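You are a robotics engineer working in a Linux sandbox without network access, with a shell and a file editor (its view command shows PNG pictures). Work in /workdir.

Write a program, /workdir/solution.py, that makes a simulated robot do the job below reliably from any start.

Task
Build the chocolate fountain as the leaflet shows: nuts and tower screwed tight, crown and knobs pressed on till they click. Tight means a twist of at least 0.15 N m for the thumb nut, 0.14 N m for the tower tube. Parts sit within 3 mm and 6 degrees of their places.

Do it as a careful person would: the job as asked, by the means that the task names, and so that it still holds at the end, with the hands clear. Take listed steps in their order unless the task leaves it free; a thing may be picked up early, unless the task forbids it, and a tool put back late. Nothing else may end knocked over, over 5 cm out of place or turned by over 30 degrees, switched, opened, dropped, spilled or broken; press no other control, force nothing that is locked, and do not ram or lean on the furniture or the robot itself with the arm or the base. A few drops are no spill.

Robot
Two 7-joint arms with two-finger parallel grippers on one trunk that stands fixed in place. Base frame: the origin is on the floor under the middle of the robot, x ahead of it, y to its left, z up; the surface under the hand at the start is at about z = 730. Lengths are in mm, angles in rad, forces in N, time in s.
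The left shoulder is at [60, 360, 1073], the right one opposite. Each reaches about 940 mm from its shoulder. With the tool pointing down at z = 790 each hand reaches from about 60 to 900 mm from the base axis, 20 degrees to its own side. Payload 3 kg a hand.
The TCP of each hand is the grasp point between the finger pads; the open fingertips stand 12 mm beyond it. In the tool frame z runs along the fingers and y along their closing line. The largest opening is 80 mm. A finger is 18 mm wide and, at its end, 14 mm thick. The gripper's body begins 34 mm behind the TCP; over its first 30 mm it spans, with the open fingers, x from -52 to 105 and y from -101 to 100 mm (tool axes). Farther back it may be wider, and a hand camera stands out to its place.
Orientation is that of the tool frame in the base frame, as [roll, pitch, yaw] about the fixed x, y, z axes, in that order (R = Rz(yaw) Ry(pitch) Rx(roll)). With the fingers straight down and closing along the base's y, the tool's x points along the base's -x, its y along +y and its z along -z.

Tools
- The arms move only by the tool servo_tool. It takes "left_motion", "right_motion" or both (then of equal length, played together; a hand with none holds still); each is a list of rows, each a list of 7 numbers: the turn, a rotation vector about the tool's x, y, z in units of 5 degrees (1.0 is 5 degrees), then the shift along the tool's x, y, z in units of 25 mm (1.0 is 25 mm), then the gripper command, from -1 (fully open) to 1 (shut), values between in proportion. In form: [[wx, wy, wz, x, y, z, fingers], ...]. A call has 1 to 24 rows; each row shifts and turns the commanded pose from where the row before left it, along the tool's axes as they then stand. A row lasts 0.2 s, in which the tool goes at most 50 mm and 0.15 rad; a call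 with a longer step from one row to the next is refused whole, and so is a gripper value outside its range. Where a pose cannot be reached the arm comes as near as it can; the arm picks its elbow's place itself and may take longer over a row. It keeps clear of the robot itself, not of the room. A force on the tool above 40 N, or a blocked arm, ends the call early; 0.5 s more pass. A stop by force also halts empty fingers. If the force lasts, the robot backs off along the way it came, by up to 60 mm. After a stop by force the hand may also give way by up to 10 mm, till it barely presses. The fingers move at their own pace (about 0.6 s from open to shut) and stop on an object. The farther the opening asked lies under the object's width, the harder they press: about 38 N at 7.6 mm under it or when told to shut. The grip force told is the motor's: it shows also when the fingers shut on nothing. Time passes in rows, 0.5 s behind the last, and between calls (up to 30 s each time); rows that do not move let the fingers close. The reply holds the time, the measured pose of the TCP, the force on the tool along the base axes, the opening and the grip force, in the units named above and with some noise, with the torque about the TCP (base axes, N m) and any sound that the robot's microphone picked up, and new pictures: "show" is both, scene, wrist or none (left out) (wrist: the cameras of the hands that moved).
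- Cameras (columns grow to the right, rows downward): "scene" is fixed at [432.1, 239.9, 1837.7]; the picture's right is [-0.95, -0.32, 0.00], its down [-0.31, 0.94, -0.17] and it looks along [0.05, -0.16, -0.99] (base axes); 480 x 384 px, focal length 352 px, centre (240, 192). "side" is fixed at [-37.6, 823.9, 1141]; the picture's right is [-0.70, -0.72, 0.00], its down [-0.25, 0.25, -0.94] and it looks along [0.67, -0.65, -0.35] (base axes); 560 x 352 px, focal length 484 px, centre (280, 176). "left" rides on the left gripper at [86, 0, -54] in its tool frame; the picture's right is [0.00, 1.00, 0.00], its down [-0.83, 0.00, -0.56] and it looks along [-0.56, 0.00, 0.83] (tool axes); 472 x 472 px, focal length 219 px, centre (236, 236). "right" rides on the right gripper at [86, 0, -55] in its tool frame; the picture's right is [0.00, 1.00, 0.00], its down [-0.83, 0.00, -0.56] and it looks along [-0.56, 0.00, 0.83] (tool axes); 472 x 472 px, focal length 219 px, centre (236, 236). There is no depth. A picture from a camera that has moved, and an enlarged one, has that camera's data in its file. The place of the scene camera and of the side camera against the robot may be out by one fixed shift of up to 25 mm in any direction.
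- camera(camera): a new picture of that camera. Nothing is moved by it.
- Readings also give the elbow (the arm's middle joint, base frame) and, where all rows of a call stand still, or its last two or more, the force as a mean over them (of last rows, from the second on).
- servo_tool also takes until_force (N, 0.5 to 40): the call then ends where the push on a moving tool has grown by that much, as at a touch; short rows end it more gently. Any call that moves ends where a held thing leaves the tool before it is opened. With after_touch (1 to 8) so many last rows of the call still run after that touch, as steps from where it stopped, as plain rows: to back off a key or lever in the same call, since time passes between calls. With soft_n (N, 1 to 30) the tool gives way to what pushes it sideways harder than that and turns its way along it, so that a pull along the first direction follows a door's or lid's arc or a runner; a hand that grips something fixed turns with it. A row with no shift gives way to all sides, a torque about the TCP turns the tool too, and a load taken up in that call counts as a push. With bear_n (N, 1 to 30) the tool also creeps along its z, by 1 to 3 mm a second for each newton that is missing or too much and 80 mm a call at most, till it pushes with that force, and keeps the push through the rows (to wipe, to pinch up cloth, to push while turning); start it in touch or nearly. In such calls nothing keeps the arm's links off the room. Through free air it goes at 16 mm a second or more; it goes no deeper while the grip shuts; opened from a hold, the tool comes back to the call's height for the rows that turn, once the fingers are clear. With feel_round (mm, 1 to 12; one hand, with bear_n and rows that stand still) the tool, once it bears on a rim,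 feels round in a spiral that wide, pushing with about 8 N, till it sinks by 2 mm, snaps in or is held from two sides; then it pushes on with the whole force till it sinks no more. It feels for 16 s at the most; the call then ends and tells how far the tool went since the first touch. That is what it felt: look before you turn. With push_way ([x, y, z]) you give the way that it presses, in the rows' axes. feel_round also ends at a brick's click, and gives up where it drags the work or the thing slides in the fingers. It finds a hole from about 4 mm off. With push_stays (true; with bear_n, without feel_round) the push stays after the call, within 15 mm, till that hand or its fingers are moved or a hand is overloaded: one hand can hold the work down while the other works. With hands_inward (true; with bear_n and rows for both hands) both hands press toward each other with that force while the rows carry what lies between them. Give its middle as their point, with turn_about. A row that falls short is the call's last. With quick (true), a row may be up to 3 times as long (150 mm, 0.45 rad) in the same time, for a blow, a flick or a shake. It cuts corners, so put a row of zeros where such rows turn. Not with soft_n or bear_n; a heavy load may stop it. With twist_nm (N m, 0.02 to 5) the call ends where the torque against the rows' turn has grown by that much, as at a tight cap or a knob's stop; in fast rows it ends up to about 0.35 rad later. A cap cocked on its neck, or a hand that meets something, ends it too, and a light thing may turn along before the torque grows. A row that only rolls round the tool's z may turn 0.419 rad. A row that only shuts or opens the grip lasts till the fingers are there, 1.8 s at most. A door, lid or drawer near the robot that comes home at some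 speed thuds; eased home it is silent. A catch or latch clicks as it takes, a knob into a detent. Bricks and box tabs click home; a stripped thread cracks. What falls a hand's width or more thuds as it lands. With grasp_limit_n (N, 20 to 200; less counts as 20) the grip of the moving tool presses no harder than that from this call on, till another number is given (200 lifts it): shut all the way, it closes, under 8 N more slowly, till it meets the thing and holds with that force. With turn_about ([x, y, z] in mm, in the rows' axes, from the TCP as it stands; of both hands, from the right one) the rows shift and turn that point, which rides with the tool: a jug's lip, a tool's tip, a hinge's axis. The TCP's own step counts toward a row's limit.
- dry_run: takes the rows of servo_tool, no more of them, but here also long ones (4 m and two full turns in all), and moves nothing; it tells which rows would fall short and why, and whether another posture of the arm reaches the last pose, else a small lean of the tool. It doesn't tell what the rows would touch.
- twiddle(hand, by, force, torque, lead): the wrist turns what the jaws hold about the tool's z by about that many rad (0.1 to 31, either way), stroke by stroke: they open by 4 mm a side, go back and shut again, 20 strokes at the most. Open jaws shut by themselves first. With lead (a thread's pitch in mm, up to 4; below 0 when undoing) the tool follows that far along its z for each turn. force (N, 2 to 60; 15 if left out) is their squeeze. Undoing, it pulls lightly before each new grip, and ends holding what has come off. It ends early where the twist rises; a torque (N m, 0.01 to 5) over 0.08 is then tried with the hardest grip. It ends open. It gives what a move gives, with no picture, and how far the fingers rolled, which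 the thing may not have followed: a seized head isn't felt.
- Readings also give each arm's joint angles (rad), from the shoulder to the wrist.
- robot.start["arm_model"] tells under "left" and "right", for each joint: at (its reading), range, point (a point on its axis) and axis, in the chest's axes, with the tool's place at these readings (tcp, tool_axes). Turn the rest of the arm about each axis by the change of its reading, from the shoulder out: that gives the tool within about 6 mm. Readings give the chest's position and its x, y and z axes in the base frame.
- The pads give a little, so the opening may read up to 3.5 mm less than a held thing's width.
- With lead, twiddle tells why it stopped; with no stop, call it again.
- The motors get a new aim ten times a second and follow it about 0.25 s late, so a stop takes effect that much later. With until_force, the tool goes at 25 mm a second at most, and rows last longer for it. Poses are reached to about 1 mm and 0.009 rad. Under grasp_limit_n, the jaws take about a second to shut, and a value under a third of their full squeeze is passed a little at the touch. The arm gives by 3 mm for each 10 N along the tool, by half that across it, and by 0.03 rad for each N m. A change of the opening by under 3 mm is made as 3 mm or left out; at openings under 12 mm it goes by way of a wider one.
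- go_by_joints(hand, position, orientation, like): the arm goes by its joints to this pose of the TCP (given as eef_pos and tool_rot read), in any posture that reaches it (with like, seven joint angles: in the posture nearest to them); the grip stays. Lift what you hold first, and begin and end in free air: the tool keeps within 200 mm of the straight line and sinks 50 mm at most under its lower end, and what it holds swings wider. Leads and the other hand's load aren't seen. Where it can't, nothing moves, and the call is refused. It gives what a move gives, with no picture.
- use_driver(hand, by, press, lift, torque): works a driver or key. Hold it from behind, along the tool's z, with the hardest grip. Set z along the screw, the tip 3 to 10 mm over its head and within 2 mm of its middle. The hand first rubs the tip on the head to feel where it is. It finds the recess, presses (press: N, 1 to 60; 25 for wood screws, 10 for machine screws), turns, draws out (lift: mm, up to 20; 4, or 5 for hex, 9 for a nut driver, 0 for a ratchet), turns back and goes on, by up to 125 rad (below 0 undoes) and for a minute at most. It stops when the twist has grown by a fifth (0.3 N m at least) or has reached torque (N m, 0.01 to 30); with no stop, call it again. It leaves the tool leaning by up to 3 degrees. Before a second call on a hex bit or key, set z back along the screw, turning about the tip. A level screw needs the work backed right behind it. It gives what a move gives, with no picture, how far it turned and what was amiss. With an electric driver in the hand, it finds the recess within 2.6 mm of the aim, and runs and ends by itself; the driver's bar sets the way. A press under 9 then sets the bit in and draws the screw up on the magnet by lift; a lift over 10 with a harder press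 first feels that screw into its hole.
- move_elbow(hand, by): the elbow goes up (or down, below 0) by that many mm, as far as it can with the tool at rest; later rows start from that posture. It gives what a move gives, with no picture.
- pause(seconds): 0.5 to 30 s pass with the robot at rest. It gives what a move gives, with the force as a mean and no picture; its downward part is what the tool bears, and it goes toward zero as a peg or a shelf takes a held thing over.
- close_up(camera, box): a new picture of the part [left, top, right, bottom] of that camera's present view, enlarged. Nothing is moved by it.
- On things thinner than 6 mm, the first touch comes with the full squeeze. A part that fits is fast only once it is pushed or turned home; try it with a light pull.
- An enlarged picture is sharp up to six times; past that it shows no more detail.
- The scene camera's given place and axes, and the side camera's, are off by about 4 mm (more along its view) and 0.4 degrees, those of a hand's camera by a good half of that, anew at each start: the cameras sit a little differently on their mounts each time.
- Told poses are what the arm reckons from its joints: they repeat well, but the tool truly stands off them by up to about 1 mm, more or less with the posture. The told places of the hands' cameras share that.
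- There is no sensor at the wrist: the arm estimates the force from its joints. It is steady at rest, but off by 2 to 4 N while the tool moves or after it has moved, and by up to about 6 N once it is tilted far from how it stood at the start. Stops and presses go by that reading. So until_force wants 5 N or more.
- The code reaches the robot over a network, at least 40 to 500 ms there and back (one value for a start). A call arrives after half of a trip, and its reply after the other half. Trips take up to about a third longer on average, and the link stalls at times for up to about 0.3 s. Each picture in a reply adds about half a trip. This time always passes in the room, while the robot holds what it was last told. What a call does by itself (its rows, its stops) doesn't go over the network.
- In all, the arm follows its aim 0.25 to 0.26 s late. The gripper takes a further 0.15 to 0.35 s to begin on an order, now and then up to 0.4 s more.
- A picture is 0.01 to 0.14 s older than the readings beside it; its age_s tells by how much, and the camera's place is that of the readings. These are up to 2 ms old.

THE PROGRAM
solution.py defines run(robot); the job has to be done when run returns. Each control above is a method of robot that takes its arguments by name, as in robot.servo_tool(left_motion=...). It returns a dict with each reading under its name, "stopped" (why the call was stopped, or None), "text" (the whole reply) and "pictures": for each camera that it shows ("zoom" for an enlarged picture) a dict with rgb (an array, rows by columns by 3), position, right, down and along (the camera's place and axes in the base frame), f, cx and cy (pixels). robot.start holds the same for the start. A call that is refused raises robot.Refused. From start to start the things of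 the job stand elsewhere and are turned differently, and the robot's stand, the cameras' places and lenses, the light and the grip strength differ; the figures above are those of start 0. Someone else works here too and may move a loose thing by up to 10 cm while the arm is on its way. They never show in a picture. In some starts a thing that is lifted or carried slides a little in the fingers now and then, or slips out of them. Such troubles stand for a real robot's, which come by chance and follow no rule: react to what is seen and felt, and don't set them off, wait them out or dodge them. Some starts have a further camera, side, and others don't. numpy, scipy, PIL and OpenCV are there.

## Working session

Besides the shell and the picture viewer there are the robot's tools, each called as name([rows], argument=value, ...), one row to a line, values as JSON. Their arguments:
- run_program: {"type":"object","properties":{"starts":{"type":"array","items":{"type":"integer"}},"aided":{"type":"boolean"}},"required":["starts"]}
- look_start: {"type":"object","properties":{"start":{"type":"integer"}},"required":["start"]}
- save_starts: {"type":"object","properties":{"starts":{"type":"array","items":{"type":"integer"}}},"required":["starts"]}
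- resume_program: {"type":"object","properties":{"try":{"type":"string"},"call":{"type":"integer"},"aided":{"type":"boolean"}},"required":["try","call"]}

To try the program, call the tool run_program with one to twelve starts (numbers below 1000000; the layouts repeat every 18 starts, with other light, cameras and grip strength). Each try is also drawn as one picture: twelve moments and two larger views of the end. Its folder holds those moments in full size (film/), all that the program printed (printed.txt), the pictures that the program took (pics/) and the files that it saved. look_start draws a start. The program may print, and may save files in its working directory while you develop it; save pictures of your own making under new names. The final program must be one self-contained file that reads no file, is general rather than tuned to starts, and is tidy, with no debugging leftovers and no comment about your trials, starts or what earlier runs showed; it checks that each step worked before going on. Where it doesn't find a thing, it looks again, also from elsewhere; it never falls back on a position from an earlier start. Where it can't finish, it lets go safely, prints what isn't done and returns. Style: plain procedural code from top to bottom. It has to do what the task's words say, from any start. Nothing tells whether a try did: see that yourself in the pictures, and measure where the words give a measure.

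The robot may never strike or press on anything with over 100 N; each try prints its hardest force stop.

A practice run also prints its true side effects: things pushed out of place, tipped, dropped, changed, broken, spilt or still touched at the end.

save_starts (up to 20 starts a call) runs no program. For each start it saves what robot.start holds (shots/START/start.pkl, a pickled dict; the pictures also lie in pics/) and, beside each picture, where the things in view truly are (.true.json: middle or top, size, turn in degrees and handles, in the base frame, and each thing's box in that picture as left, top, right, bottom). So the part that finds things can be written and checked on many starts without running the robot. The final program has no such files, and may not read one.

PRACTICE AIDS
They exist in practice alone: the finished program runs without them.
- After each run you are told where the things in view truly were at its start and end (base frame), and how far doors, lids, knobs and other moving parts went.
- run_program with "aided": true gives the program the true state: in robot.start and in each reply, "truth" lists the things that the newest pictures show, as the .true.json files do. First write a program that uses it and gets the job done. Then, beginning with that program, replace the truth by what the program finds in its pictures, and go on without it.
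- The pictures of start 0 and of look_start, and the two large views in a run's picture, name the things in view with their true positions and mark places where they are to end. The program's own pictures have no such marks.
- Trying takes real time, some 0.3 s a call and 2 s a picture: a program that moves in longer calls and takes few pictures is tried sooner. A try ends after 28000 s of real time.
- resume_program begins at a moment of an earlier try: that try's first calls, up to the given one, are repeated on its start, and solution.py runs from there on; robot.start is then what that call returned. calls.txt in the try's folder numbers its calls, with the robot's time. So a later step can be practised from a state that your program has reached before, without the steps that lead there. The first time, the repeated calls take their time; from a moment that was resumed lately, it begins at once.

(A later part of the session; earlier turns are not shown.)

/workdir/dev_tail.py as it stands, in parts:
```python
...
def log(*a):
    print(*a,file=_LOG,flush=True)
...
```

run_program(starts=[324,327,330,333,335,338])

```text
start 324: the program ran to its end; ended at 1110 s after 265 calls; force stops 0; side effects: none; picture: runs/044_start324/film.png
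truly, at the start (base frame, mm): fountain base middle [639.0, 150.0, 767.0], turned -93.0 degrees; fountain basin middle [546.0, 359.0, 746.0], turned -90.0 degrees; shaft seal middle [808.0, 211.0, 734.0], turned -132.0 degrees; tower foot middle [747.0, 308.0, 741.0], turned -159.0 degrees; auger middle [700.0, -89.0, 814.0], turned -97.0 degrees; large tier middle [717.0, 490.0, 743.0], turned -103.0 degrees; spacer sleeve middle [448.0, 507.0, 737.0], turned 115.0 degrees; medium tier middle [731.0, -229.0, 742.0], turned 170.0 degrees; spacer sleeve middle [581.0, 494.0, 737.0], turned 118.0 degrees; small tier middle [483.0, -222.0, 741.0], turned 45.0 degrees; thumb nut middle [491.0, 191.0, 745.0], turned 139.0 degrees; thumb nut middle [482.0, 239.0, 745.0], turned 177.0 degrees; thumb nut middle [485.0, -94.0, 745.0], turned 112.0 degrees; tower tube middle [563.0, -50.0, 750.0], turned 117.0 degrees; crown middle [447.0, -18.0, 745.0], turned -8.0 degrees; heat knob middle [490.0, 59.0, 739.0], turned 150.0 degrees
truly, at the end (base frame, mm): fountain base middle [640.0, 150.0, 767.0], turned -93.0 degrees; fountain basin middle [671.0, 147.0, 796.0], turned -93.0 degrees; shaft seal middle [671.0, 148.0, 787.0], turned -105.0 degrees; tower foot middle [682.0, 147.0, 794.0], turned -93.0 degrees; auger middle [700.0, -89.0, 814.0], turned -97.0 degrees; large tier middle [717.0, 490.0, 743.0], turned -103.0 degrees; spacer sleeve middle [448.0, 507.0, 737.0], turned 115.0 degrees; medium tier middle [731.0, -229.0, 742.0], turned 170.0 degrees; spacer sleeve middle [581.0, 494.0, 737.0], turned 118.0 degrees; small tier middle [483.0, -222.0, 741.0], turned 45.0 degrees; thumb nut middle [631.0, 132.0, 795.0], turned -131.0 degrees; thumb nut middle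 [482.0, 239.0, 745.0], turned 177.0 degrees; thumb nut middle [714.0, 146.0, 802.0], turned 44.0 degrees; tower tube middle [563.0, -50.0, 750.0], turned 117.0 degrees; crown middle [499.0, 7.0, 745.0], turned -11.0 degrees; heat knob middle [490.0, 59.0, 739.0], turned 150.0 degrees
the left camera could not be measured
dev misplaced foot
dev misplaced thumb nut
no hand can get at the thumb nut
no hand can get at the thumb nut
the thumb nut is not where it was seen
the thumb nut is not where it was seen
the thumb nut is not where it was seen
EXC aise
                         ~~~~^^^
  File "solution.py", line 1864, in note
    if X['n']>=9: raise RuntimeError('dev stop')
                  ^^^^^^^^^^^^^^^^^^^^^^^^^^^^^^
RuntimeError: dev stop

start 327: the program ran to its end; ended at 1390 s after 583 calls; force stops 0; side effects: none; picture: runs/044_start327/film.png
truly, at the start (base frame, mm): fountain base middle [535.0, -1.0, 767.0], turned -90.0 degrees; fountain basin middle [446.0, 194.0, 746.0], turned 83.0 degrees; shaft seal middle [697.0, 19.0, 734.0], turned -86.0 degrees; tower foot middle [642.0, 169.0, 741.0], turned 154.0 degrees; auger middle [630.0, -225.0, 814.0], turned -114.0 degrees; large tier middle [707.0, 336.0, 743.0], turned 148.0 degrees; spacer sleeve middle [367.0, 400.0, 737.0], turned -144.0 degrees; medium tier middle [621.0, -337.0, 742.0], turned 4.0 degrees; spacer sleeve middle [561.0, 381.0, 737.0], turned 148.0 degrees; small tier middle [478.0, -379.0, 741.0], turned 69.0 degrees; thumb nut middle [369.0, -322.0, 745.0], turned -170.0 degrees; thumb nut middle [515.0, -180.0, 745.0], turned -111.0 degrees; thumb nut middle [356.0, -75.0, 745.0], turned -32.0 degrees; tower tube middle [377.0, -2.0, 750.0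], turned 180.0 degrees; crown middle [489.0, -270.0, 745.0], turned 98.0 degrees; heat knob middle [414.0, -202.0, 739.0], turned 65.0 degrees
truly, at the end (base frame, mm): fountain base middle [536.0, -3.0, 767.0], turned -91.0 degrees; fountain basin middle [567.0, -5.0, 796.0], turned 29.0 degrees; shaft seal middle [567.0, -4.0, 787.0], turned -121.0 degrees; tower foot middle [562.0, -14.0, 794.0], turned 149.0 degrees; auger middle [566.0, -4.0, 863.0], turned -93.0 degrees; large tier middle [568.0, -4.0, 835.0], turned 120.0 degrees; spacer sleeve middle [568.0, -4.0, 855.0], turned -142.0 degrees; medium tier middle [567.0, -5.0, 864.0], turned 35.0 degrees; spacer sleeve middle [567.0, -4.0, 883.0], turned 118.0 degrees; small tier middle [567.0, -5.0, 893.0], turned 97.0 degrees; thumb nut middle [544.0, -41.0, 807.0], turned -109.0 degrees; thumb nut middle [546.0, 35.0, 807.0], turned -129.0 degrees; thumb nut middle [611.0, -4.0, 802.0], turned -113.0 degrees; tower tube middle [567.0, -4.0, 854.0], turned -81.0 degrees; crown middle [567.0, -4.0, 923.0], turned 103.0 degrees; heat knob middle [454.0, 30.0, 763.0], turned 18.0 degrees
dev misplaced foot
dev misplaced thumb nut
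the thumb nut is not where it was seen
the thumb nut is not where it was seen
dev misplaced red knob
The fountain is built.

start 330: the program ran to its end; ended at 972 s after 291 calls; force stops 0; side effects: none; picture: runs/044_start330/film.png
truly, at the start (base frame, mm): fountain base middle [587.0, -34.0, 767.0], turned -94.0 degrees; fountain basin middle [476.0, 163.0, 746.0], turned -91.0 degrees; shaft seal middle [442.0, 29.0, 734.0], turned -180.0 degrees; tower foot middle [668.0, 176.0, 741.0], turned -169.0 degrees; auger middle [686.0, -266.0, 814.0], turned -103.0 degrees; large tier middle [617.0, 331.0, 743.0], turned -88.0 degrees; spacer sleeve middle [432.0, 334.0, 737.0], turned -176.0 degrees; medium tier middle [772.0, -396.0, 742.0], turned -109.0 degrees; spacer sleeve middle [517.0, 311.0, 737.0], turned 92.0 degrees; small tier middle [442.0, -307.0, 741.0], turned -102.0 degrees; thumb nut middle [365.0, -340.0, 745.0], turned 20.0 degrees; thumb nut middle [370.0, 38.0, 745.0], turned -73.0 degrees; thumb nut middle [421.0, -47.0, 745.0], turned 127.0 degrees; tower tube middle [542.0, -290.0, 750.0], turned -79.0 degrees; crown middle [396.0, -127.0, 745.0], turned -46.0 degrees; heat knob middle [522.0, -202.0, 739.0], turned 171.0 degrees
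truly, at the end (base frame, mm): fountain base middle [587.0, -34.0, 767.0], turned -94.0 degrees; fountain basin middle [618.0, -35.0, 796.0], turned 146.0 degrees; shaft seal middle [618.0, -36.0, 787.0], turned -168.0 degrees; tower foot middle [612.0, -45.0, 794.0], turned 146.0 degrees; auger middle [686.0, -266.0, 814.0], turned -103.0 degrees; large tier middle [617.0, 331.0, 743.0], turned -88.0 degrees; spacer sleeve middle [432.0, 334.0, 737.0], turned -176.0 degrees; medium tier middle [772.0, -396.0, 742.0], turned -109.0 degrees; spacer sleeve middle [517.0, 311.0, 737.0], turned 92.0 degrees; small tier middle [442.0, -307.0, 741.0], turned -102.0 degrees; thumb nut middle [598.0, 3.0, 807.0], turned 136.0 degrees; thumb nut middle [661.0, -39.0, 802.0], turned -47.0 degrees; thumb nut middle [581.0, -30.0, 795.0], turned 93.0 degrees; tower tube middle [542.0, -290.0, 750.0], turned -79.0 degrees; crown middle [396.0, -127.0, 745.0], turned -46.0 degrees; heat knob middle [522.0, -202.0, 739.0], turned 171.0 degrees
the fingers met something on their way to the basin
the left hand did not get where it was sent
the foot is not where it was seen
dev misplaced thumb nut
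the thumb nut is not where it was seen
the thumb nut is not where it was seen
the thumb nut is not where it was seen
no hand can get at the thumb nut
EXC aise
                         ~~~~^^^
  File "solution.py", line 1864, in note
    if X['n']>=9: raise RuntimeError('dev stop')
                  ^^^^^^^^^^^^^^^^^^^^^^^^^^^^^^
RuntimeError: dev stop

start 333: the program ran to its end; ended at 1051 s after 279 calls; force stops 0; side effects: none; picture: runs/044_start333/film.png
truly, at the start (base frame, mm): fountain base middle [685.0, -1.0, 767.0], turned -90.0 degrees; fountain basin middle [542.0, 235.0, 746.0], turned -4.0 degrees; shaft seal middle [679.0, 262.0, 734.0], turned -3.0 degrees; tower foot middle [811.0, 230.0, 741.0], turned -114.0 degrees; auger middle [776.0, -241.0, 814.0], turned -90.0 degrees; large tier middle [751.0, 373.0, 743.0], turned -95.0 degrees; spacer sleeve middle [535.0, 390.0, 737.0], turned 140.0 degrees; medium tier middle [587.0, -251.0, 742.0], turned -178.0 degrees; spacer sleeve middle [618.0, 371.0, 737.0], turned -159.0 degrees; small tier middle [604.0, -384.0, 741.0], turned -173.0 degrees; thumb nut middle [840.0, 118.0, 745.0], turned 56.0 degrees; thumb nut middle [583.0, -162.0, 745.0], turned -19.0 degrees; thumb nut middle [499.0, 104.0, 745.0], turned -162.0 degrees; tower tube middle [728.0, 166.0, 750.0], turned 40.0 degrees; crown middle [725.0, -357.0, 745.0], turned -39.0 degrees; heat knob middle [505.0, -13.0, 739.0], turned -110.0 degrees
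truly, at the end (base frame, mm): fountain base middle [685.0, -1.0, 767.0], turned -90.0 degrees; fountain basin middle [716.0, 1.0, 796.0], turned -90.0 degrees; shaft seal middle [716.0, 0.0, 787.0], turned 0.0 degrees; tower foot middle [727.0, 0.0, 794.0], turned -90.0 degrees; auger middle [776.0, -241.0, 814.0], turned -90.0 degrees; large tier middle [751.0, 373.0, 743.0], turned -95.0 degrees; spacer sleeve middle [535.0, 390.0, 737.0], turned 140.0 degrees; medium tier middle [587.0, -251.0, 742.0], turned -178.0 degrees; spacer sleeve middle [618.0, 371.0, 737.0], turned -159.0 degrees; small tier middle [604.0, -384.0, 741.0], turned -173.0 degrees; thumb nut middle [694.0, 37.0, 807.0], turned 147.0 degrees; thumb nut middle [676.0, 17.0, 795.0], turned -54.0 degrees; thumb nut middle [760.0, -1.0, 802.0], turned 173.0 degrees; tower tube middle [728.0, 166.0, 750.0], turned 40.0 degrees; crown middle [725.0, -357.0, 745.0], turned -39.0 degrees; heat knob middle [505.0, -13.0, 739.0], turned -110.0 degrees
dev misplaced foot
dev misplaced thumb nut
no hand can get at the thumb nut
no hand can get at the thumb nut
the thumb nut is not where it was seen
the thumb nut is not where it was seen
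the thumb nut is not where it was seen
the thumb nut is not where it was seen
EXC aise
                         ~~~~^^^
  File "solution.py", line 1864, in note
    if X['n']>=9: raise RuntimeError('dev stop')
                  ^^^^^^^^^^^^^^^^^^^^^^^^^^^^^^
RuntimeError: dev stop

start 335: the program ran to its end; ended at 1433 s after 581 calls; force stops 0; side effects: none; picture: runs/044_start335/film.png
truly, at the start (base frame, mm): fountain base middle [609.0, 118.0, 767.0], turned -90.0 degrees; fountain basin middle [546.0, 359.0, 746.0], turned -90.0 degrees; shaft seal middle [421.0, 359.0, 734.0], turned 38.0 degrees; tower foot middle [731.0, 282.0, 741.0], turned -105.0 degrees; auger middle [767.0, -52.0, 814.0], turned -91.0 degrees; large tier middle [686.0, 525.0, 743.0], turned -88.0 degrees; spacer sleeve middle [449.0, 535.0, 737.0], turned -60.0 degrees; medium tier middle [691.0, -200.0, 742.0], turned -34.0 degrees; spacer sleeve middle [552.0, 499.0, 737.0], turned 71.0 degrees; small tier middle [524.0, -236.0, 741.0], turned -84.0 degrees; thumb nut middle [493.0, 232.0, 745.0], turned -49.0 degrees; thumb nut middle [452.0, 56.0, 745.0], turned 35.0 degrees; thumb nut middle [426.0, -146.0, 745.0], turned -41.0 degrees; tower tube middle [845.0, 108.0, 750.0], turned -15.0 degrees; crown middle [548.0, -105.0, 745.0], turned 179.0 degrees; heat knob middle [616.0, -102.0, 739.0], turned 21.0 degrees
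truly, at the end (base frame, mm): fountain base middle [609.0, 117.0, 767.0], turned -90.0 degrees; fountain basin middle [640.0, 119.0, 796.0], turned -91.0 degrees; shaft seal middle [639.0, 118.0, 787.0], turned 33.0 degrees; tower foot middle [651.0, 117.0, 794.0], turned -91.0 degrees; auger middle [767.0, -52.0, 814.0], turned -91.0 degrees; large tier middle [686.0, 525.0, 743.0], turned -88.0 degrees; spacer sleeve middle [449.0, 535.0, 737.0], turned -60.0 degrees; medium tier middle [691.0, -200.0, 742.0], turned -34.0 degrees; spacer sleeve middle [552.0, 499.0, 737.0], turned 71.0 degrees; small tier middle [524.0, -236.0, 741.0], turned -84.0 degrees; thumb nut middle [618.0, 156.0, 807.0], turned -109.0 degrees; thumb nut middle [684.0, 117.0, 802.0], turned -38.0 degrees; thumb nut middle [420.0, 121.0, 741.0], turned 127.0 degrees; tower tube middle [424.0, -38.0, 750.0], turned 10.0 degrees; crown middle [548.0, -105.0, 745.0], turned 179.0 degrees; heat knob middle [616.0, -102.0, 739.0], turned 21.0 degrees
dev misplaced foot
dev misplaced thumb nut
the thumb nut could not be taken in a useful grip
the thumb nut is not where it was seen
the thumb nut is not where it was seen
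the thumb nut is not where it was seen
the thumb nut is not where it was seen
the thumb nut could not be taken in a useful grip
EXC aise
                         ~~~~^^^
  File "solution.py", line 1864, in note
    if X['n']>=9: raise RuntimeError('dev stop')
                  ^^^^^^^^^^^^^^^^^^^^^^^^^^^^^^
RuntimeError: dev stop

start 338: the program ran to its end; ended at 1443 s after 550 calls; force stops 0; side effects: none; picture: runs/044_start338/film.png
truly, at the start (base frame, mm): fountain base middle [606.0, 12.0, 767.0], turned -86.0 degrees; fountain basin middle [546.0, 209.0, 746.0], turned -90.0 degrees; shaft seal middle [814.0, -19.0, 734.0], turned 38.0 degrees; tower foot middle [718.0, 218.0, 741.0], turned 36.0 degrees; auger middle [691.0, -242.0, 814.0], turned -99.0 degrees; large tier middle [722.0, 380.0, 743.0], turned -93.0 degrees; spacer sleeve middle [422.0, 166.0, 737.0], turned 91.0 degrees; medium tier middle [753.0, -343.0, 742.0], turned -91.0 degrees; spacer sleeve middle [504.0, 372.0, 737.0], turned -35.0 degrees; small tier middle [622.0, -365.0, 741.0], turned -33.0 degrees; thumb nut middle [456.0, 89.0, 745.0], turned 74.0 degrees; thumb nut middle [615.0, -264.0, 745.0], turned 71.0 degrees; thumb nut middle [796.0, -187.0, 745.0], turned -69.0 degrees; tower tube middle [420.0, -181.0, 750.0], turned -141.0 degrees; crown middle [415.0, -74.0, 745.0], turned 42.0 degrees; heat knob middle [472.0, -277.0, 739.0], turned -121.0 degrees
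truly, at the end (base frame, mm): fountain base middle [606.0, 13.0, 767.0], turned -86.0 degrees; fountain basin middle [637.0, 13.0, 796.0], turned -86.0 degrees; shaft seal middle [637.0, 14.0, 787.0], turned 9.0 degrees; tower foot middle [630.0, 24.0, 794.0], turned 34.0 degrees; auger middle [636.0, 13.0, 863.0], turned -83.0 degrees; large tier middle [636.0, 14.0, 835.0], turned -122.0 degrees; spacer sleeve middle [637.0, 15.0, 855.0], turned 87.0 degrees; medium tier middle [637.0, 14.0, 864.0], turned -77.0 degrees; spacer sleeve middle [637.0, 14.0, 883.0], turned -60.0 degrees; small tier middle [636.0, 15.0, 893.0], turned -13.0 degrees; thumb nut middle [681.0, 17.0, 802.0], turned 97.0 degrees; thumb nut middle [612.0, 51.0, 807.0], turned 61.0 degrees; thumb nut middle [617.0, -25.0, 807.0], turned -5.0 degrees; tower tube middle [636.0, 15.0, 854.0], turned 111.0 degrees; crown middle [636.0, 15.0, 922.0], turned 47.0 degrees; heat knob middle [521.0, 39.0, 763.0], turned -160.0 degrees
the left hand did not get where it was sent
dev misplaced thumb nut
the tube is not where it was seen
the tube could not be lifted
dev misplaced red knob
The fountain is built.
```

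```bash
cd /workdir; g() { awk '/misplace thumb/{p=1} p' runs/044_start$1/log.txt | grep -E '^(-- |!!|\?\?|   pick|    find|   put|   misp|SURVEY|===)' | sed -E 's/ +/ /g; s/SURVEY.*(\(.thumb nut[^)]*\)).*MISSING/SURVEY \1 MISSING/; s/array//g; s/moved \[[^]]*\]//' | cut -c1-170 | head -$2; }; g 335 62
```

```text
-- (misplace thumb nut basin )
 misplaced at [592.8 118.09 799.28]
!! TROUBLE dev misplaced thumb nut
-- (again thumb nut [585.83 118.09 786.57] )
 find thumb nut [601.25 96.08 790.22]  share 0.29
 find thumb nut [587.27 113.98 792.59]  share 0.46
 find thumb nut [583.64 103.74 797.61]  share 0.24
 find thumb nut [592.35 89.65 799.38]  share 0.25
 find thumb nut [610.2 90.99 792.12]  share 0.35
 find thumb nut [610.88 91.74 794.38]  share 0.18
 find thumb nut [603.22 105.77 801.56]  share 0.21
 find thumb nut [609.89 111.17 797.67]  share 0.25
 find thumb nut [602.1 98.95 799.93]  share 0.32
 find thumb nut [603.57 96.6 800.25]  share 0.27
 find thumb nut [602.77 98.84 798.98]  share 0.17
 find thumb nut [582.96 118.89 796.1 ]  share 0.15
 find thumb nut [587.46 114.99 792.41]  share 0.46
 find thumb nut [585.9 114.03 792.44]  share 0.44
 find thumb nut [603.87 84.61 806.27]  share 0.23
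 find thumb nut [594.08 85.83 806.51]  share 0.24
 find thumb nut [606.46 94.36 803.92]  share 0.31
 find thumb nut [608.66 94.71 802.52]  share 0.24
 find thumb nut [604.76 105.96 806.36]  share 0.21
 find thumb nut [615.56 107.19 801.95]  share 0.23
 find thumb nut [603.43 97.15 799.96]  share 0.23
 find thumb nut [606.12 97.25 804.06]  share 0.14
 find thumb nut [609.86 120.47 802.32]  share 0.19
 find thumb nut [601.07 120.66 805.83]  share 0.16
 find thumb nut [587.1 115.48 793.91]  share 0.44
 find thumb nut [606.31 111.55 818.85]  share 0.34
 find thumb nut [586.99 114.17 791.06]  share 0.56
 find thumb nut [587.26 114.81 791.38]  share 0.51
 find thumb nut [587.1 114.94 791.46]  share 0.48
 find thumb nut [586.34 114.4 789.53]  share 0.56
 find thumb nut [610.19 91.06 791.02]  share 0.39
 find thumb nut [607.14 110.95 816.27]  share 0.31
 find thumb nut [605.44 110.93 791.21]  share 0.32
 find thumb nut [588.63 115.43 795.83]  share 0.45
 find thumb nut [591.82 121.11 797.21]  share 0.24
 find thumb nut [593.36 90.55 801.85]  share 0.23
 find thumb nut [602.2 93.67 802.35]  share 0.29
 find thumb nut [618.54 98.13 801.17]  share 0.27
 find thumb nut [607.26 123.8 798.83]  share 0.33
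 find thumb nut [609.03 116.69 798.63]  share 0.29
 find thumb nut [609.78 112.03 797.75]  share 0.33
 find thumb nut [619.53 128.8 796.44]  share 0.25
 find thumb nut [602.91 136.12 798.09]  share 0.33
 find thumb nut [590.04 139.54 796.65]  share 0.19
 find thumb nut [588.26 115.47 794.35]  share 0.46
 find thumb nut [586.24 113.91 791.26]  share 0.45
 find thumb nut [594.48 107.2 803.37]  share 0.19
 find thumb nut [594.98 93.97 804.97]  share 0.28
 find thumb nut [606.68 94.53 805.05]  share 0.33
 find thumb nut [614.17 101.59 801.93]  share 0.2
 find thumb nut [609.04 116.06 804.52]  share 0.2
 find thumb nut [615.72 107.75 802.79]  share 0.24
 find thumb nut [611.93 113.18 801.11]  share 0.22
 find thumb nut [603.77 138.92 803.68]  share 0.19
 find thumb nut [596.82 139.77 801.22]  share 0.27
 find thumb nut [595.03 139.38 800.56]  share 0.2
 find thumb nut [586.12 115.5 792.16]  share 0.42
 find thumb nut [607.43 112.5 821.07]  share 0.45
```

```bash
cd /workdir; cat > ev.py <<'EOF'
"""ev.py run from-pattern n : events"""
import sys,re
on=False;out=[];n=0;last=None
for l in open(f'runs/{sys.argv[1]}/log.txt'):
    m=re.match(r'#(\d+)',l)
    if m: n=int(m.group(1))
    on=on or sys.argv[2] in l
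    if not on: continue
    if l.startswith('    find'):
        last=f'  #{n} '+re.sub(r'moved \[.*?\]','',l.strip()); continue
    if re.match(r'-- |!!|\?\?|   pick|   put|   misp|SURVEY|===',l):
        if last: out.append(last); last=None
        if l.startswith('SURVEY'): l='SURVEY '+' '.join(re.findall(r"\('"+(sys.argv[4] if len(sys.argv)>4 else 'thumb nut')+r"[^)]*\)",l))+l[l.index(' MISSING'):]
        out.append(f'#{n} '+l.strip().replace('array',''))
print('\n'.join(re.sub(r' +',' ',re.sub(r'(\.\d\d)\d+',r'\1',o))[:150] for o in out[:int(sys.argv[3])]))
EOF
python3 ev.py 044_start335 'misplace thumb' 48
```

```text
#176 -- (misplace thumb nut basin )
#180 misplaced at [592.8 118.09 799.28]
#180 !! TROUBLE dev misplaced thumb nut
#181 -- (again thumb nut [585.83 118.09 786.57] )
 #182 find thumb nut [706.15 102.91 798.61] share 0.34
#182 -- (again found True [('thumb nut', ([586.29, 114.84, 789.94]), ([ 0.93, -0.18, 0.3 ]), 0.56)] )
 #185 find thumb nut [585.78 114.09 790.45] share 0.47
#188 pick thumb nut left [607.21 110.26 803.01] lean 0.3 room 1.9
#192 -- (set down thumb nut )
#197 put at [406.56 123.6 737.16]
#197 -- thumb nut t 599.9
 #200 find thumb nut [407.26 122.72 737.16] share 0.62
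#203 pick thumb nut right [428.59 116.99 746.39] lean 0.78 room 13.2
#208 -- (set down thumb nut )
#213 put at [407.95 126.96 737.12]
 #215 find thumb nut [410.88 127.26 742.37] share 0.62
#218 pick thumb nut right [430.79 115.74 746.37] lean 0.78 room 13.2
#222 -- (set down thumb nut )
#227 put at [407.81 127.04 737.91]
 #229 find thumb nut [410.39 125.85 742.38] share 0.62
#232 pick thumb nut right [430.4 114.51 746.37] lean 0.78 room 13.2
#237 -- (set down thumb nut )
#242 put at [407.81 127.04 737.92]
 #244 find thumb nut [411.21 126.79 742.37] share 0.61
#247 pick thumb nut right [431.02 115.1 746.37] lean 0.78 room 13.2
#252 -- (set down thumb nut )
#257 put at [407.79 127.05 738.05]
 #259 find thumb nut [408.21 128.07 737.16] share 0.56
#262 pick thumb nut right [427.2 116.81 746.39] lean 0.78 room 13.2
#266 -- (set down thumb nut )
#271 put at [407.95 126.96 737.12]
 #273 find thumb nut [408.56 127.43 737.15] share 0.57
#276 pick thumb nut right [427.81 116.62 746.39] lean 0.78 room 13.2
#280 -- (set down thumb nut )
#285 put at [407.95 126.96 737.12]
#285 !! TROUBLE the thumb nut could not be taken in a useful grip
#300 SURVEY ('thumb nut', [493.0, 233.0], 0.8) ('thumb nut', [390.0, -103.0], 0.65) MISSING []
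#300 -- thumb nut t 797.7
 #302 find thumb nut [377.58 -93.59 742.38] share 0.19
#302 !! TROUBLE the thumb nut is not where it was seen
#318 SURVEY ('thumb nut', [492.0, 233.0], 0.72) ('thumb nut', [299.0, -54.0], 0.7) MISSING []
#318 -- thumb nut t 861.0
 #320 find thumb nut [296.65 -63.67 742.37] share 0.17
#320 !! TROUBLE the thumb nut is not where it was seen
#338 SURVEY ('thumb nut', [492.0, 233.0], 0.79) ('thumb nut', [376.0, -66.0], 0.7) MISSING []
#338 -- thumb nut t 931.9
 #340 find thumb nut [375.06 -72.48 742.37] share 0.17
#340 !! TROUBLE the thumb nut is not where it was seen
```

```bash
cd /workdir; for s in 324 330 333; do python3 ev.py 044_start$s 'misplace thumb' 27 | grep -vE 'misplace|-- thumb|again thumb'; echo; done
```

```text
 #188 find thumb nut [738.87 158.13 794.52] share 0.27
#188 -- (again found True [('thumb nut', ([621.38, 143.14, 798.6 ]), ([ 0.76, -0.64, 0.1 ]), 0.51)] )
#188 !! TROUBLE no hand can get at the thumb nut
 #191 find thumb nut [733.01 128.06 798.31] share 0.37
#191 -- (again found True [('thumb nut', ([621.2 , 143.01, 798.27]), ([ 0.76, -0.64, 0.09]), 0.55)] )
#191 !! TROUBLE no hand can get at the thumb nut
 #196 find thumb nut [713.48 177.32 797.23] share 0.31
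#196 -- (again found False [('thumb nut', ([621.2 , 143.01, 798.27]), ([ 0.76, -0.64, 0.09]), 0.55)] )
#211 SURVEY ('thumb nut', [481.0, 240.0], 0.74) ('thumb nut', [375.0, -70.0], 0.75) MISSING []
 #213 find thumb nut [364.38 -69.4 737.13] share 0.12
#213 !! TROUBLE the thumb nut is not where it was seen
 #216 find thumb nut [725.43 142.16 801.51] share 0.16
#216 -- (again found True [('thumb nut', ([643.04, 131.33, 792.31]), ([-0.74, -0.59, 0.33]), 0.50)] )
 #220 find thumb nut [651.22 141.61 798.65] share 0.29
#220 !! TROUBLE the thumb nut is not where it was seen

 #208 find thumb nut [682.45 -53.4 799.69] share 0.39
#208 -- (again found True [('thumb nut', ([566.92, -31.99, 797.17]), ([1. , 0.07, 0.05]), 0.63)] )
 #212 find thumb nut [566.07 -30.3 796.02] share 0.43
#212 !! TROUBLE early the thumb nut is not where it was seen
 #215 find thumb nut [678.24 -21.36 794.4 ] share 0.34
#215 -- (again found True [('thumb nut', ([566.82, -32.01, 797.38]), ([1. , 0.08, 0.05]), 0.60)] )
 #219 find thumb nut [566.11 -30.2 796.31] share 0.44
#219 !! TROUBLE early the thumb nut is not where it was seen
 #224 find thumb nut [667.77 -13.59 793.45] share 0.26
#224 -- (again found False [('thumb nut', ([566.82, -32.01, 797.38]), ([1. , 0.08, 0.05]), 0.60)] )
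#239 SURVEY ('thumb nut', [365.0, -339.0], 0.82) ('thumb nut', [334.0, -404.0], 0.76) MISSING []
 #241 find thumb nut [ 364.39 -339.88 730. ] share 0.81
#244 pick thumb nut right [ 364.39 -339.88 763.12] lean 0.3 room 24.0
#256 === checkpoint 05 call 256
 #258 find thumb nut [ 313.58 -405.95 742.37] share 0.19
#258 !! TROUBLE the thumb nut is not where it was seen
#274 SURVEY ('thumb nut', [704.0, -25.0], 0.54) MISSING []
#274 !! TROUBLE no hand can get at the thumb nut

 #167 find thumb nut [756.23 15.38 797.52] share 0.32
#167 -- (again found True [('thumb nut', ([664.18, 9.35, 797.77]), ([0.81, 0.58, 0.04]), 0.65)] )
#167 !! TROUBLE no hand can get at the thumb nut
 #170 find thumb nut [792.92 0.53 803.97] share 0.25
#170 -- (again found True [('thumb nut', ([664.33, 8.79, 797.39]), ([0.8 , 0.6 , 0.04]), 0.63)] )
#170 !! TROUBLE no hand can get at the thumb nut
 #173 find thumb nut [792.42 2.58 804.18] share 0.25
#173 -- (again found True [('thumb nut', ([689.41, 22.32, 791.26]), ([0.05, 0. , 1. ]), 0.54)] )
 #176 find thumb nut [702.43 9.69 792.56] share 0.28
#176 !! TROUBLE the thumb nut is not where it was seen
 #182 find thumb nut [764.82 19.8 794.04] share 0.33
#182 -- (again found False [('thumb nut', ([701.73, 10.21, 792.14]), ([ 0.16, -0.13, 0.98]), 0.54)] )
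#197 SURVEY ('thumb nut', [841.0, 117.0], 0.84) ('thumb nut', [432.0, 316.0], 0.7) MISSING []
 #199 find thumb nut [423.08 317.03 742.37] share 0.16
#199 !! TROUBLE the thumb nut is not where it was seen
```

```bash
cd /workdir && ls && wc -l src/* && cat build.py
```

```text
build.py
dev_tail.py
e1.py
e10.py
e10m.py
e11.py
e12.py
e13.py
e14.py
e15.py
e2.py
e3.py
e4.py
e5.py
e6.py
e7.py
e8.py
e9.py
ed.py
ev.py
exp_common.py
final_043.py
fn.sh
lg.sh
lib0.py
m1.py
m1.txt
m2.py
m2.txt
m3.py
meas.py
mk.sh
mock.py
mos.py
mount0.pkl
mount1.pkl
off.py
p1.py
p10.py
p11.py
p12.py
p13.py
p14.py
p2.py
p3.py
p4.py
p5.py
p6.py
p7.py
p8.py
p9.py
pics
runs
sh.sh
shots
solution.py
src
src_ctx4
src_ctx5
src_ctx6
src_ctx7
start0
t1.py
t10.py
t11.py
t12.py
t13.py
t2.py
t20.py
t21.py
t22.py
t23.py
t24.py
t25.py
t3.py
t30.py
t31.py
t32.py
t33.py
t34.py
t4.py
t40.py
t41.py
t42.py
t43.py
t5.py
t6.py
t7.py
t8.py
t9.py
tw.py
v
white.json
  135 src/00_head.py
  119 src/10_motion.py
  205 src/20_vision.py
  160 src/30_find.py
  194 src/35_room.py
  291 src/40_survey.py
  378 src/50_handle.py
  303 src/60_build.py
 1785 total
"""build.py [exp.py|-|final] [run_dir checkpoint]"""
import sys,glob,pickle
src=''.join(open(f).read() for f in sorted(glob.glob('/workdir/src/*.py')))
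if sys.argv[1]!='final':
    ck=None
    if len(sys.argv)>2:
        ck=open(f'/workdir/runs/{sys.argv[2]}/ck_{sys.argv[3]}.pkl','rb').read()
        if len(sys.argv)>4: ck=pickle.dumps((int(sys.argv[4]),*pickle.loads(ck)[1:]))
        print('resume try',sys.argv[2],'call',pickle.loads(ck)[0])
    src+=f'\n_RESUME={ck!r}\n'+open('/workdir/dev_tail.py').read()+open(sys.argv[1]).read()
open('/workdir/solution.py','w').write(src)
compile(src,'s','exec')
```

```bash
cd /workdir && cat src/00_head.py src/10_motion.py
```

```text
"""Build the chocolate fountain as its leaflet shows. Lengths are in mm, in the robot's base frame."""
import functools
import itertools

import cv2
import numpy as np
from scipy.optimize import least_squares
from scipy.spatial.transform import Rotation

HANDS = ("left", "right")
UP = np.array([0.0, 0.0, 1.0])
DOWNWARD = np.diag([-1.0, 1.0, -1.0])
TABLE = 730.0
SHOULDER = {"left": np.array([60.0, 360.0, 1073.0]), "right": np.array([60.0, -360.0, 1073.0])}
WRIST_MIDDLE = {"left": -0.785, "right": 0.785}
WRIST_RANGE = 2.86
ARM = 713.0

AUGER_PITCH = 18.3
STUD_CIRCLE = 44.0
BASIN_FLOOR = 53.0
PINS = np.array([[-114.0, 32.0, 0.0], [-114.0, -32.0, 0.0]])
STUDS = STUD_CIRCLE * np.array([[1.0, 0.0, 0.0], [-0.5, 0.866, 0.0], [-0.5, -0.866, 0.0]])

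# Each part, standing, from its bottom: rings (radius, z) that show from above, drums (radius, low, high) that
# make up its body, a circle on which to read its colour, and the range of that colour against the table's
# (red to green, green to blue, brightness). It is gripped at a height, where it has a width. Holes lie on the
# studs' circle; a part with bores (radius, z) is known by its drums and those.
METAL, DARK = ((-0.45, -0.62, -0.4), (-0.1, -0.18, 1.3)), ((-0.45, -0.62, -1.6), (-0.1, -0.18, -0.15))
RED, RUST = ((0.2, -0.65, -2.0), (1.5, -0.14, 1.0)), ((0.2, -0.2, -1.5), (0.9, 0.25, 0.5))
WHITE = ((-0.45, -0.62, 0.2), (-0.1, -0.18, 1.6))
PARTS = {
    "base": dict(rings=[(70, 50)], drums=[(80, 0, 50)], spot=(58, 50), colour=RED),
    "base with basin": dict(rings=[(88, 82), (85, 82)], drums=[(88, 0, 82)], spot=(86.5, 82), colour=METAL),
    "basin": dict(rings=[(88, 32), (85, 32), (68, 3), (8.1, 3)], drums=[(88, 0, 32)], spot=(55, 3), colour=METAL,
                  holes=[(3.45, 3)], grip=(25, 3)),
    "seal": dict(rings=[(13.1, 9), (8.6, 9)], drums=[(13.1, 0, 9)], spot=(10.8, 9), colour=RUST, grip=(14, 26),
                 shut=23.5, bores=[(8.6, 9)]),
    "foot": dict(rings=[(21.5, 23), (19.1, 23)], drums=[(53, 0, 4), (21.5, 4, 23)], spot=(20.3, 23), colour=METAL,
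                 holes=[(3.15, 4), (9, 4)], grip=(20, 43), under=dict(rings=[(21.5, 0)], holes=[(3.15, 0), (9, 0)])),
    "thumb nut": dict(rings=[(12.5, 29)], drums=[(7.5, 0, 17), (12.5, 17, 29)], spot=(7, 30), colour=DARK,
                      grip=(31, 25), bores=[]),
    "tube": dict(rings=[(16.2, 124.5), (15.1, 124.5)], grip=(111, 35), bores=[(14.3, 0), (15.1, 124.5)],
                 drums=[(16.2, 0, 2), (17.5, 2, 38), (21.5, 38, 42), (17.5, 42, 120), (16.2, 120, 124.5)]),
    "auger": dict(rings=[(5.4, 143)], drums=[(13.3, 0, 118), (6.6, 118, 141.5)], grip=(140, 13)),
    "large tier": dict(rings=[(21.5, 27), (17.9, 27), (60, 2)], drums=[(60, 0, 5), (45, 5, 12), (21.5, 12, 27)],
                       spot=(42, 9), colour=METAL, grip=(29, 43)),
    "medium tier": dict(rings=[(21.5, 25), (17.9, 25), (49, 2)], drums=[(49, 0, 5), (38, 5, 12), (21.5, 12, 25)],
                        spot=(35, 9), colour=METAL, grip=(27, 43)),
    "small tier": dict(rings=[(21.5, 23), (17.9, 23), (38, 2), (33, 8.6)], drums=[(38, 0, 10), (21.5, 10, 23)],
                       spot=(27, 11), colour=METAL, grip=(25, 43)),
    "sleeve": dict(rings=[(21.5, 14), (19.1, 14)], drums=[(21.5, 0, 14)], spot=(20.3, 14), colour=DARK, grip=(15, 43),
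                   bores=[(19.1, 14)]),
    "crown": dict(rings=[(26, 30), (22.9, 30), (14, 18)], drums=[(21.5, 0, 18), (26, 18, 30)], spot=(24.5, 30),
                  colour=METAL, grip=(28, 52)),
    "red knob": dict(rings=[(12.4, 17)], drums=[(12.4, 0, 17)], spot=(7, 18), colour=RED, grip=(18, 25), bores=[]),
    "white knob": dict(rings=[(12.4, 17)], drums=[(12.4, 0, 17)], spot=(7, 18), colour=WHITE, grip=(18, 25), bores=[]),
}

# The leaflet's steps: the part, its place on the base, and the height at which it first meets what is there.
# The knobs go on the pins of their colour.
STEPS = [("basin", 50 * UP, 75), ("seal", 53 * UP, 75), ("foot", 53 * UP, 75),
         *(("thumb nut", stud + 57 * UP, 70) for stud in STUDS), ("tube", 62 * UP, 76), ("auger", 62 * UP, 187),
         ("large tier", 91.3 * UP, 207), ("sleeve", 118.3 * UP, 207), ("medium tier", 121.3 * UP, 207),
         ("sleeve", 146.3 * UP, 207), ("small tier", 151.4 * UP, 207), ("crown", 177 * UP, 207),
         ("red knob", 24 * UP, 35), ("white knob", 24 * UP, 35)]
# Tilts at which a part that has fallen may come to rest.
RESTS = {"thumb nut": (1.285, np.pi / 2, np.pi), "tube": (1.62,), "auger": (np.pi / 2,), "crown": (1.42, np.pi),
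         "red knob": (np.pi / 2, np.pi), "white knob": (np.pi / 2, np.pi), "foot": (np.pi,)}
LONG = ("tube", "auger")
CLICKING = ("crown", "red knob", "white knob")
THREADS = {"thumb nut": (0.8, 5.0), "tube": (2.8, 8.0)}     # pitch and length
TIGHT = 0.33    # N m: enough over the leaflet's twists to cover the error of the arm's reading

NOW = {}        # the robot and its latest readings
JAWS = {}       # the opening last asked of each hand
LENS = {}       # how each hand's camera is told to sit on the tool
MOUNT = {}      # how far it was measured to be off that
HELD = {}       # what each hand holds, and where in the tool's frame
THINGS = []     # the loose parts on the table
CLUTTER = []    # everything else there, as posts (x, y, radius, top)
MISTAKEN = []   # sightings that a closer look has ruled out
FAILED = []     # grips that went wrong
FALLEN = set()  # kinds of parts of which one may have fallen
FOUNTAIN = {"on": []}   # where the base stands and what is on it


class Trouble(Exception):
    """A step did not go as it should."""


def other_than(hand):
    return HANDS[1 - HANDS.index(hand)]


def turn(vector):
    return Rotation.from_rotvec(vector).as_matrix()


def spin(angle):
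    return turn(UP * angle)


def turn_of(matrix):
    return Rotation.from_matrix(matrix).as_rotvec()


def heading(angle):
    return np.array([np.cos(angle), np.sin(angle), 0.0])


def bearing(vector):
    return np.arctan2(vector[1], vector[0])


def wrapped(angle, period=2 * np.pi):
    return (angle + period / 2) % period - period / 2


def apart(a, b):
    return np.hypot(a[0] - b[0], a[1] - b[1])


def lean_of(direction):
    """The shortest turn that takes the vertical to this direction."""
    pivot = np.cross(UP, direction)
    sine = np.linalg.norm(pivot)
    return pivot * np.arctan2(sine, direction[2]) / max(sine, 1e-9)


def facing(yaw, lean=(0.0, 0.0, 0.0)):
    """Tool axes: fingers down, turned by yaw, then leaned."""
    return turn(lean) @ spin(yaw) @ DOWNWARD


# ---------------------------------------------------------------- moving

def call(control, **arguments):
    reply = getattr(NOW["robot"], control)(**arguments)
    NOW.update(reply)
    NOW["sounds"] += " ".join(line for line in reply["text"].splitlines() if line.startswith("heard"))
    return reply


def pose(hand):
    return np.array(NOW[hand + "_eef_pos"], float), Rotation.from_euler("xyz", NOW[hand + "_tool_rot"]).as_matrix()


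def wrist_roll(hand):
    """How far the last joint stands from the middle of its range, counted as a yaw."""
    return np.sign(SHOULDER[hand][1]) * NOW[hand + "_joint angles"][6] - WRIST_MIDDLE[hand]


def lean_and_yaw(hand, at, axes, roll=0.0):
    """The inverse of facing(), with the yaw counted the way that the wrist can turn: nearest to this roll."""
    lean = lean_of(-axes[:, 2])
    near = bearing(at - 207 * axes[:, 2] - SHOULDER[hand]) + WRIST_MIDDLE[hand] + roll
    return lean, near + wrapped(bearing((turn(-lean) @ axes @ DOWNWARD)[:, 0]) - near)


def plumb(hand):
    """The tool's present axes with the lean taken out."""
    return facing(lean_and_yaw(hand, *pose(hand))[1])


def rows_through(hand, poses, step=45.0, angle=0.14):
    at, axes = pose(hand)
    rows = []
    for to, to_axes in poses:
        swing = turn_of(axes.T @ to_axes)
        count = int(np.ceil(max(np.linalg.norm(to - at) / step, np.linalg.norm(swing) / angle, 0.5)))
        for _ in range(count):
            shift = (to - at) @ axes / count
            rows.append([*np.degrees(swing / count) / 5, *shift / 25, 1 - JAWS[hand] / 40])
            axes = axes @ turn(swing / count)
        at = to
    return rows


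def still(hand, count):
    return [[0.0] * 6 + [1 - JAWS[hand] / 40] for _ in range(count)]


def play(hand, rows, **options):
    for first in range(0, len(rows), 24):
        reply = call("servo_tool", **{hand + "_motion": rows[first:first + 24]}, **options)
        if reply["stopped"]:
            break
    return reply


def glide(hand, at, axes=None, step=45.0, **options):
    return play(hand, rows_through(hand, [(at, pose(hand)[1] if axes is None else axes)], step), **options)


def settle(hand, at, axes, within=0.45):
    """Go straight to a pose near by and correct what the arm misses it by."""
    for attempt in range(4):
        now, now_axes = pose(hand)
        askew = attempt < 2 and np.linalg.norm(turn_of(now_axes.T @ axes)) > 0.012
        if apart(at, now) < within + 0.1 * attempt and abs(at[2] - now[2]) < 1.0 and not askew:
            break
        goal = now + (at - now) * (0.6 if attempt else 1), axes if askew else now_axes
        play(hand, rows_through(hand, [goal], 12.0) + still(hand, 2))
        check_free(hand)


def check_free(hand):
    if np.linalg.norm(NOW[hand + "_ft_force"]) > 13:
        raise Trouble(f"the {hand} hand has met something")


def feel_toward(hand, at, force, step, slack):
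    """Go straight to a place, or till the hand meets something twice at one spot. Returns how far it still is."""
    for _ in range(4):
        before = pose(hand)[0]
        stopped = glide(hand, at, step=step, until_force=force)["stopped"]
        now = pose(hand)[0]
        if not stopped or np.linalg.norm(at - now) < slack or np.linalg.norm(now - before) < 1.5:
            break
    return np.linalg.norm(at - now)


def set_jaws(hand, opening, **options):
    JAWS[hand] = float(np.clip(opening, 0, 80))
    return play(hand, still(hand, 1), **options)


def wrist_of(hand, at, axes):
    """The middle of the wrist, as seen from the shoulder."""
    flange = at - 207 * axes[:, 2] - SHOULDER[hand]
    across = flange - axes[:, 2] * (flange @ axes[:, 2])
    return flange - 88 * across / np.linalg.norm(across)


def drawn_in(hand, at, axes):
    """The pose, moved toward the shoulder if the arm is too short for it."""
    wrist = wrist_of(hand, at, axes)
    return at - wrist * (1, 1, 0) * max(1 - np.sqrt(max(ARM ** 2 - wrist[2] ** 2, 0)) / np.hypot(*wrist[:2]), 0), axes


def route(hand, start, goal, height, stride=1.0):
    """Poses from the start up to the height, and across while turning till they are over the goal."""
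    (lean, yaw), (to_lean, to_yaw) = lean_and_yaw(hand, *start, wrist_roll(hand)), lean_and_yaw(hand, *goal)
    first, last = (np.append(at[:2], max(at[2], height)) for at, _ in (start, goal))
    swing = np.hypot(to_yaw - yaw, np.linalg.norm(to_lean - lean))
    count = int(np.ceil(max(np.linalg.norm(last - first) / 42, swing / 0.135, 1) / stride))
    poses = [(first, start[1])] if first[2] > start[0][2] + 1 else []
    for share in np.arange(1, count + 1) / count:
        axes = facing(yaw + share * (to_yaw - yaw), lean + share * (to_lean - lean))
        poses.append((first + share * (last - first), axes))
    return [drawn_in(hand, *each) for each in poses]
```

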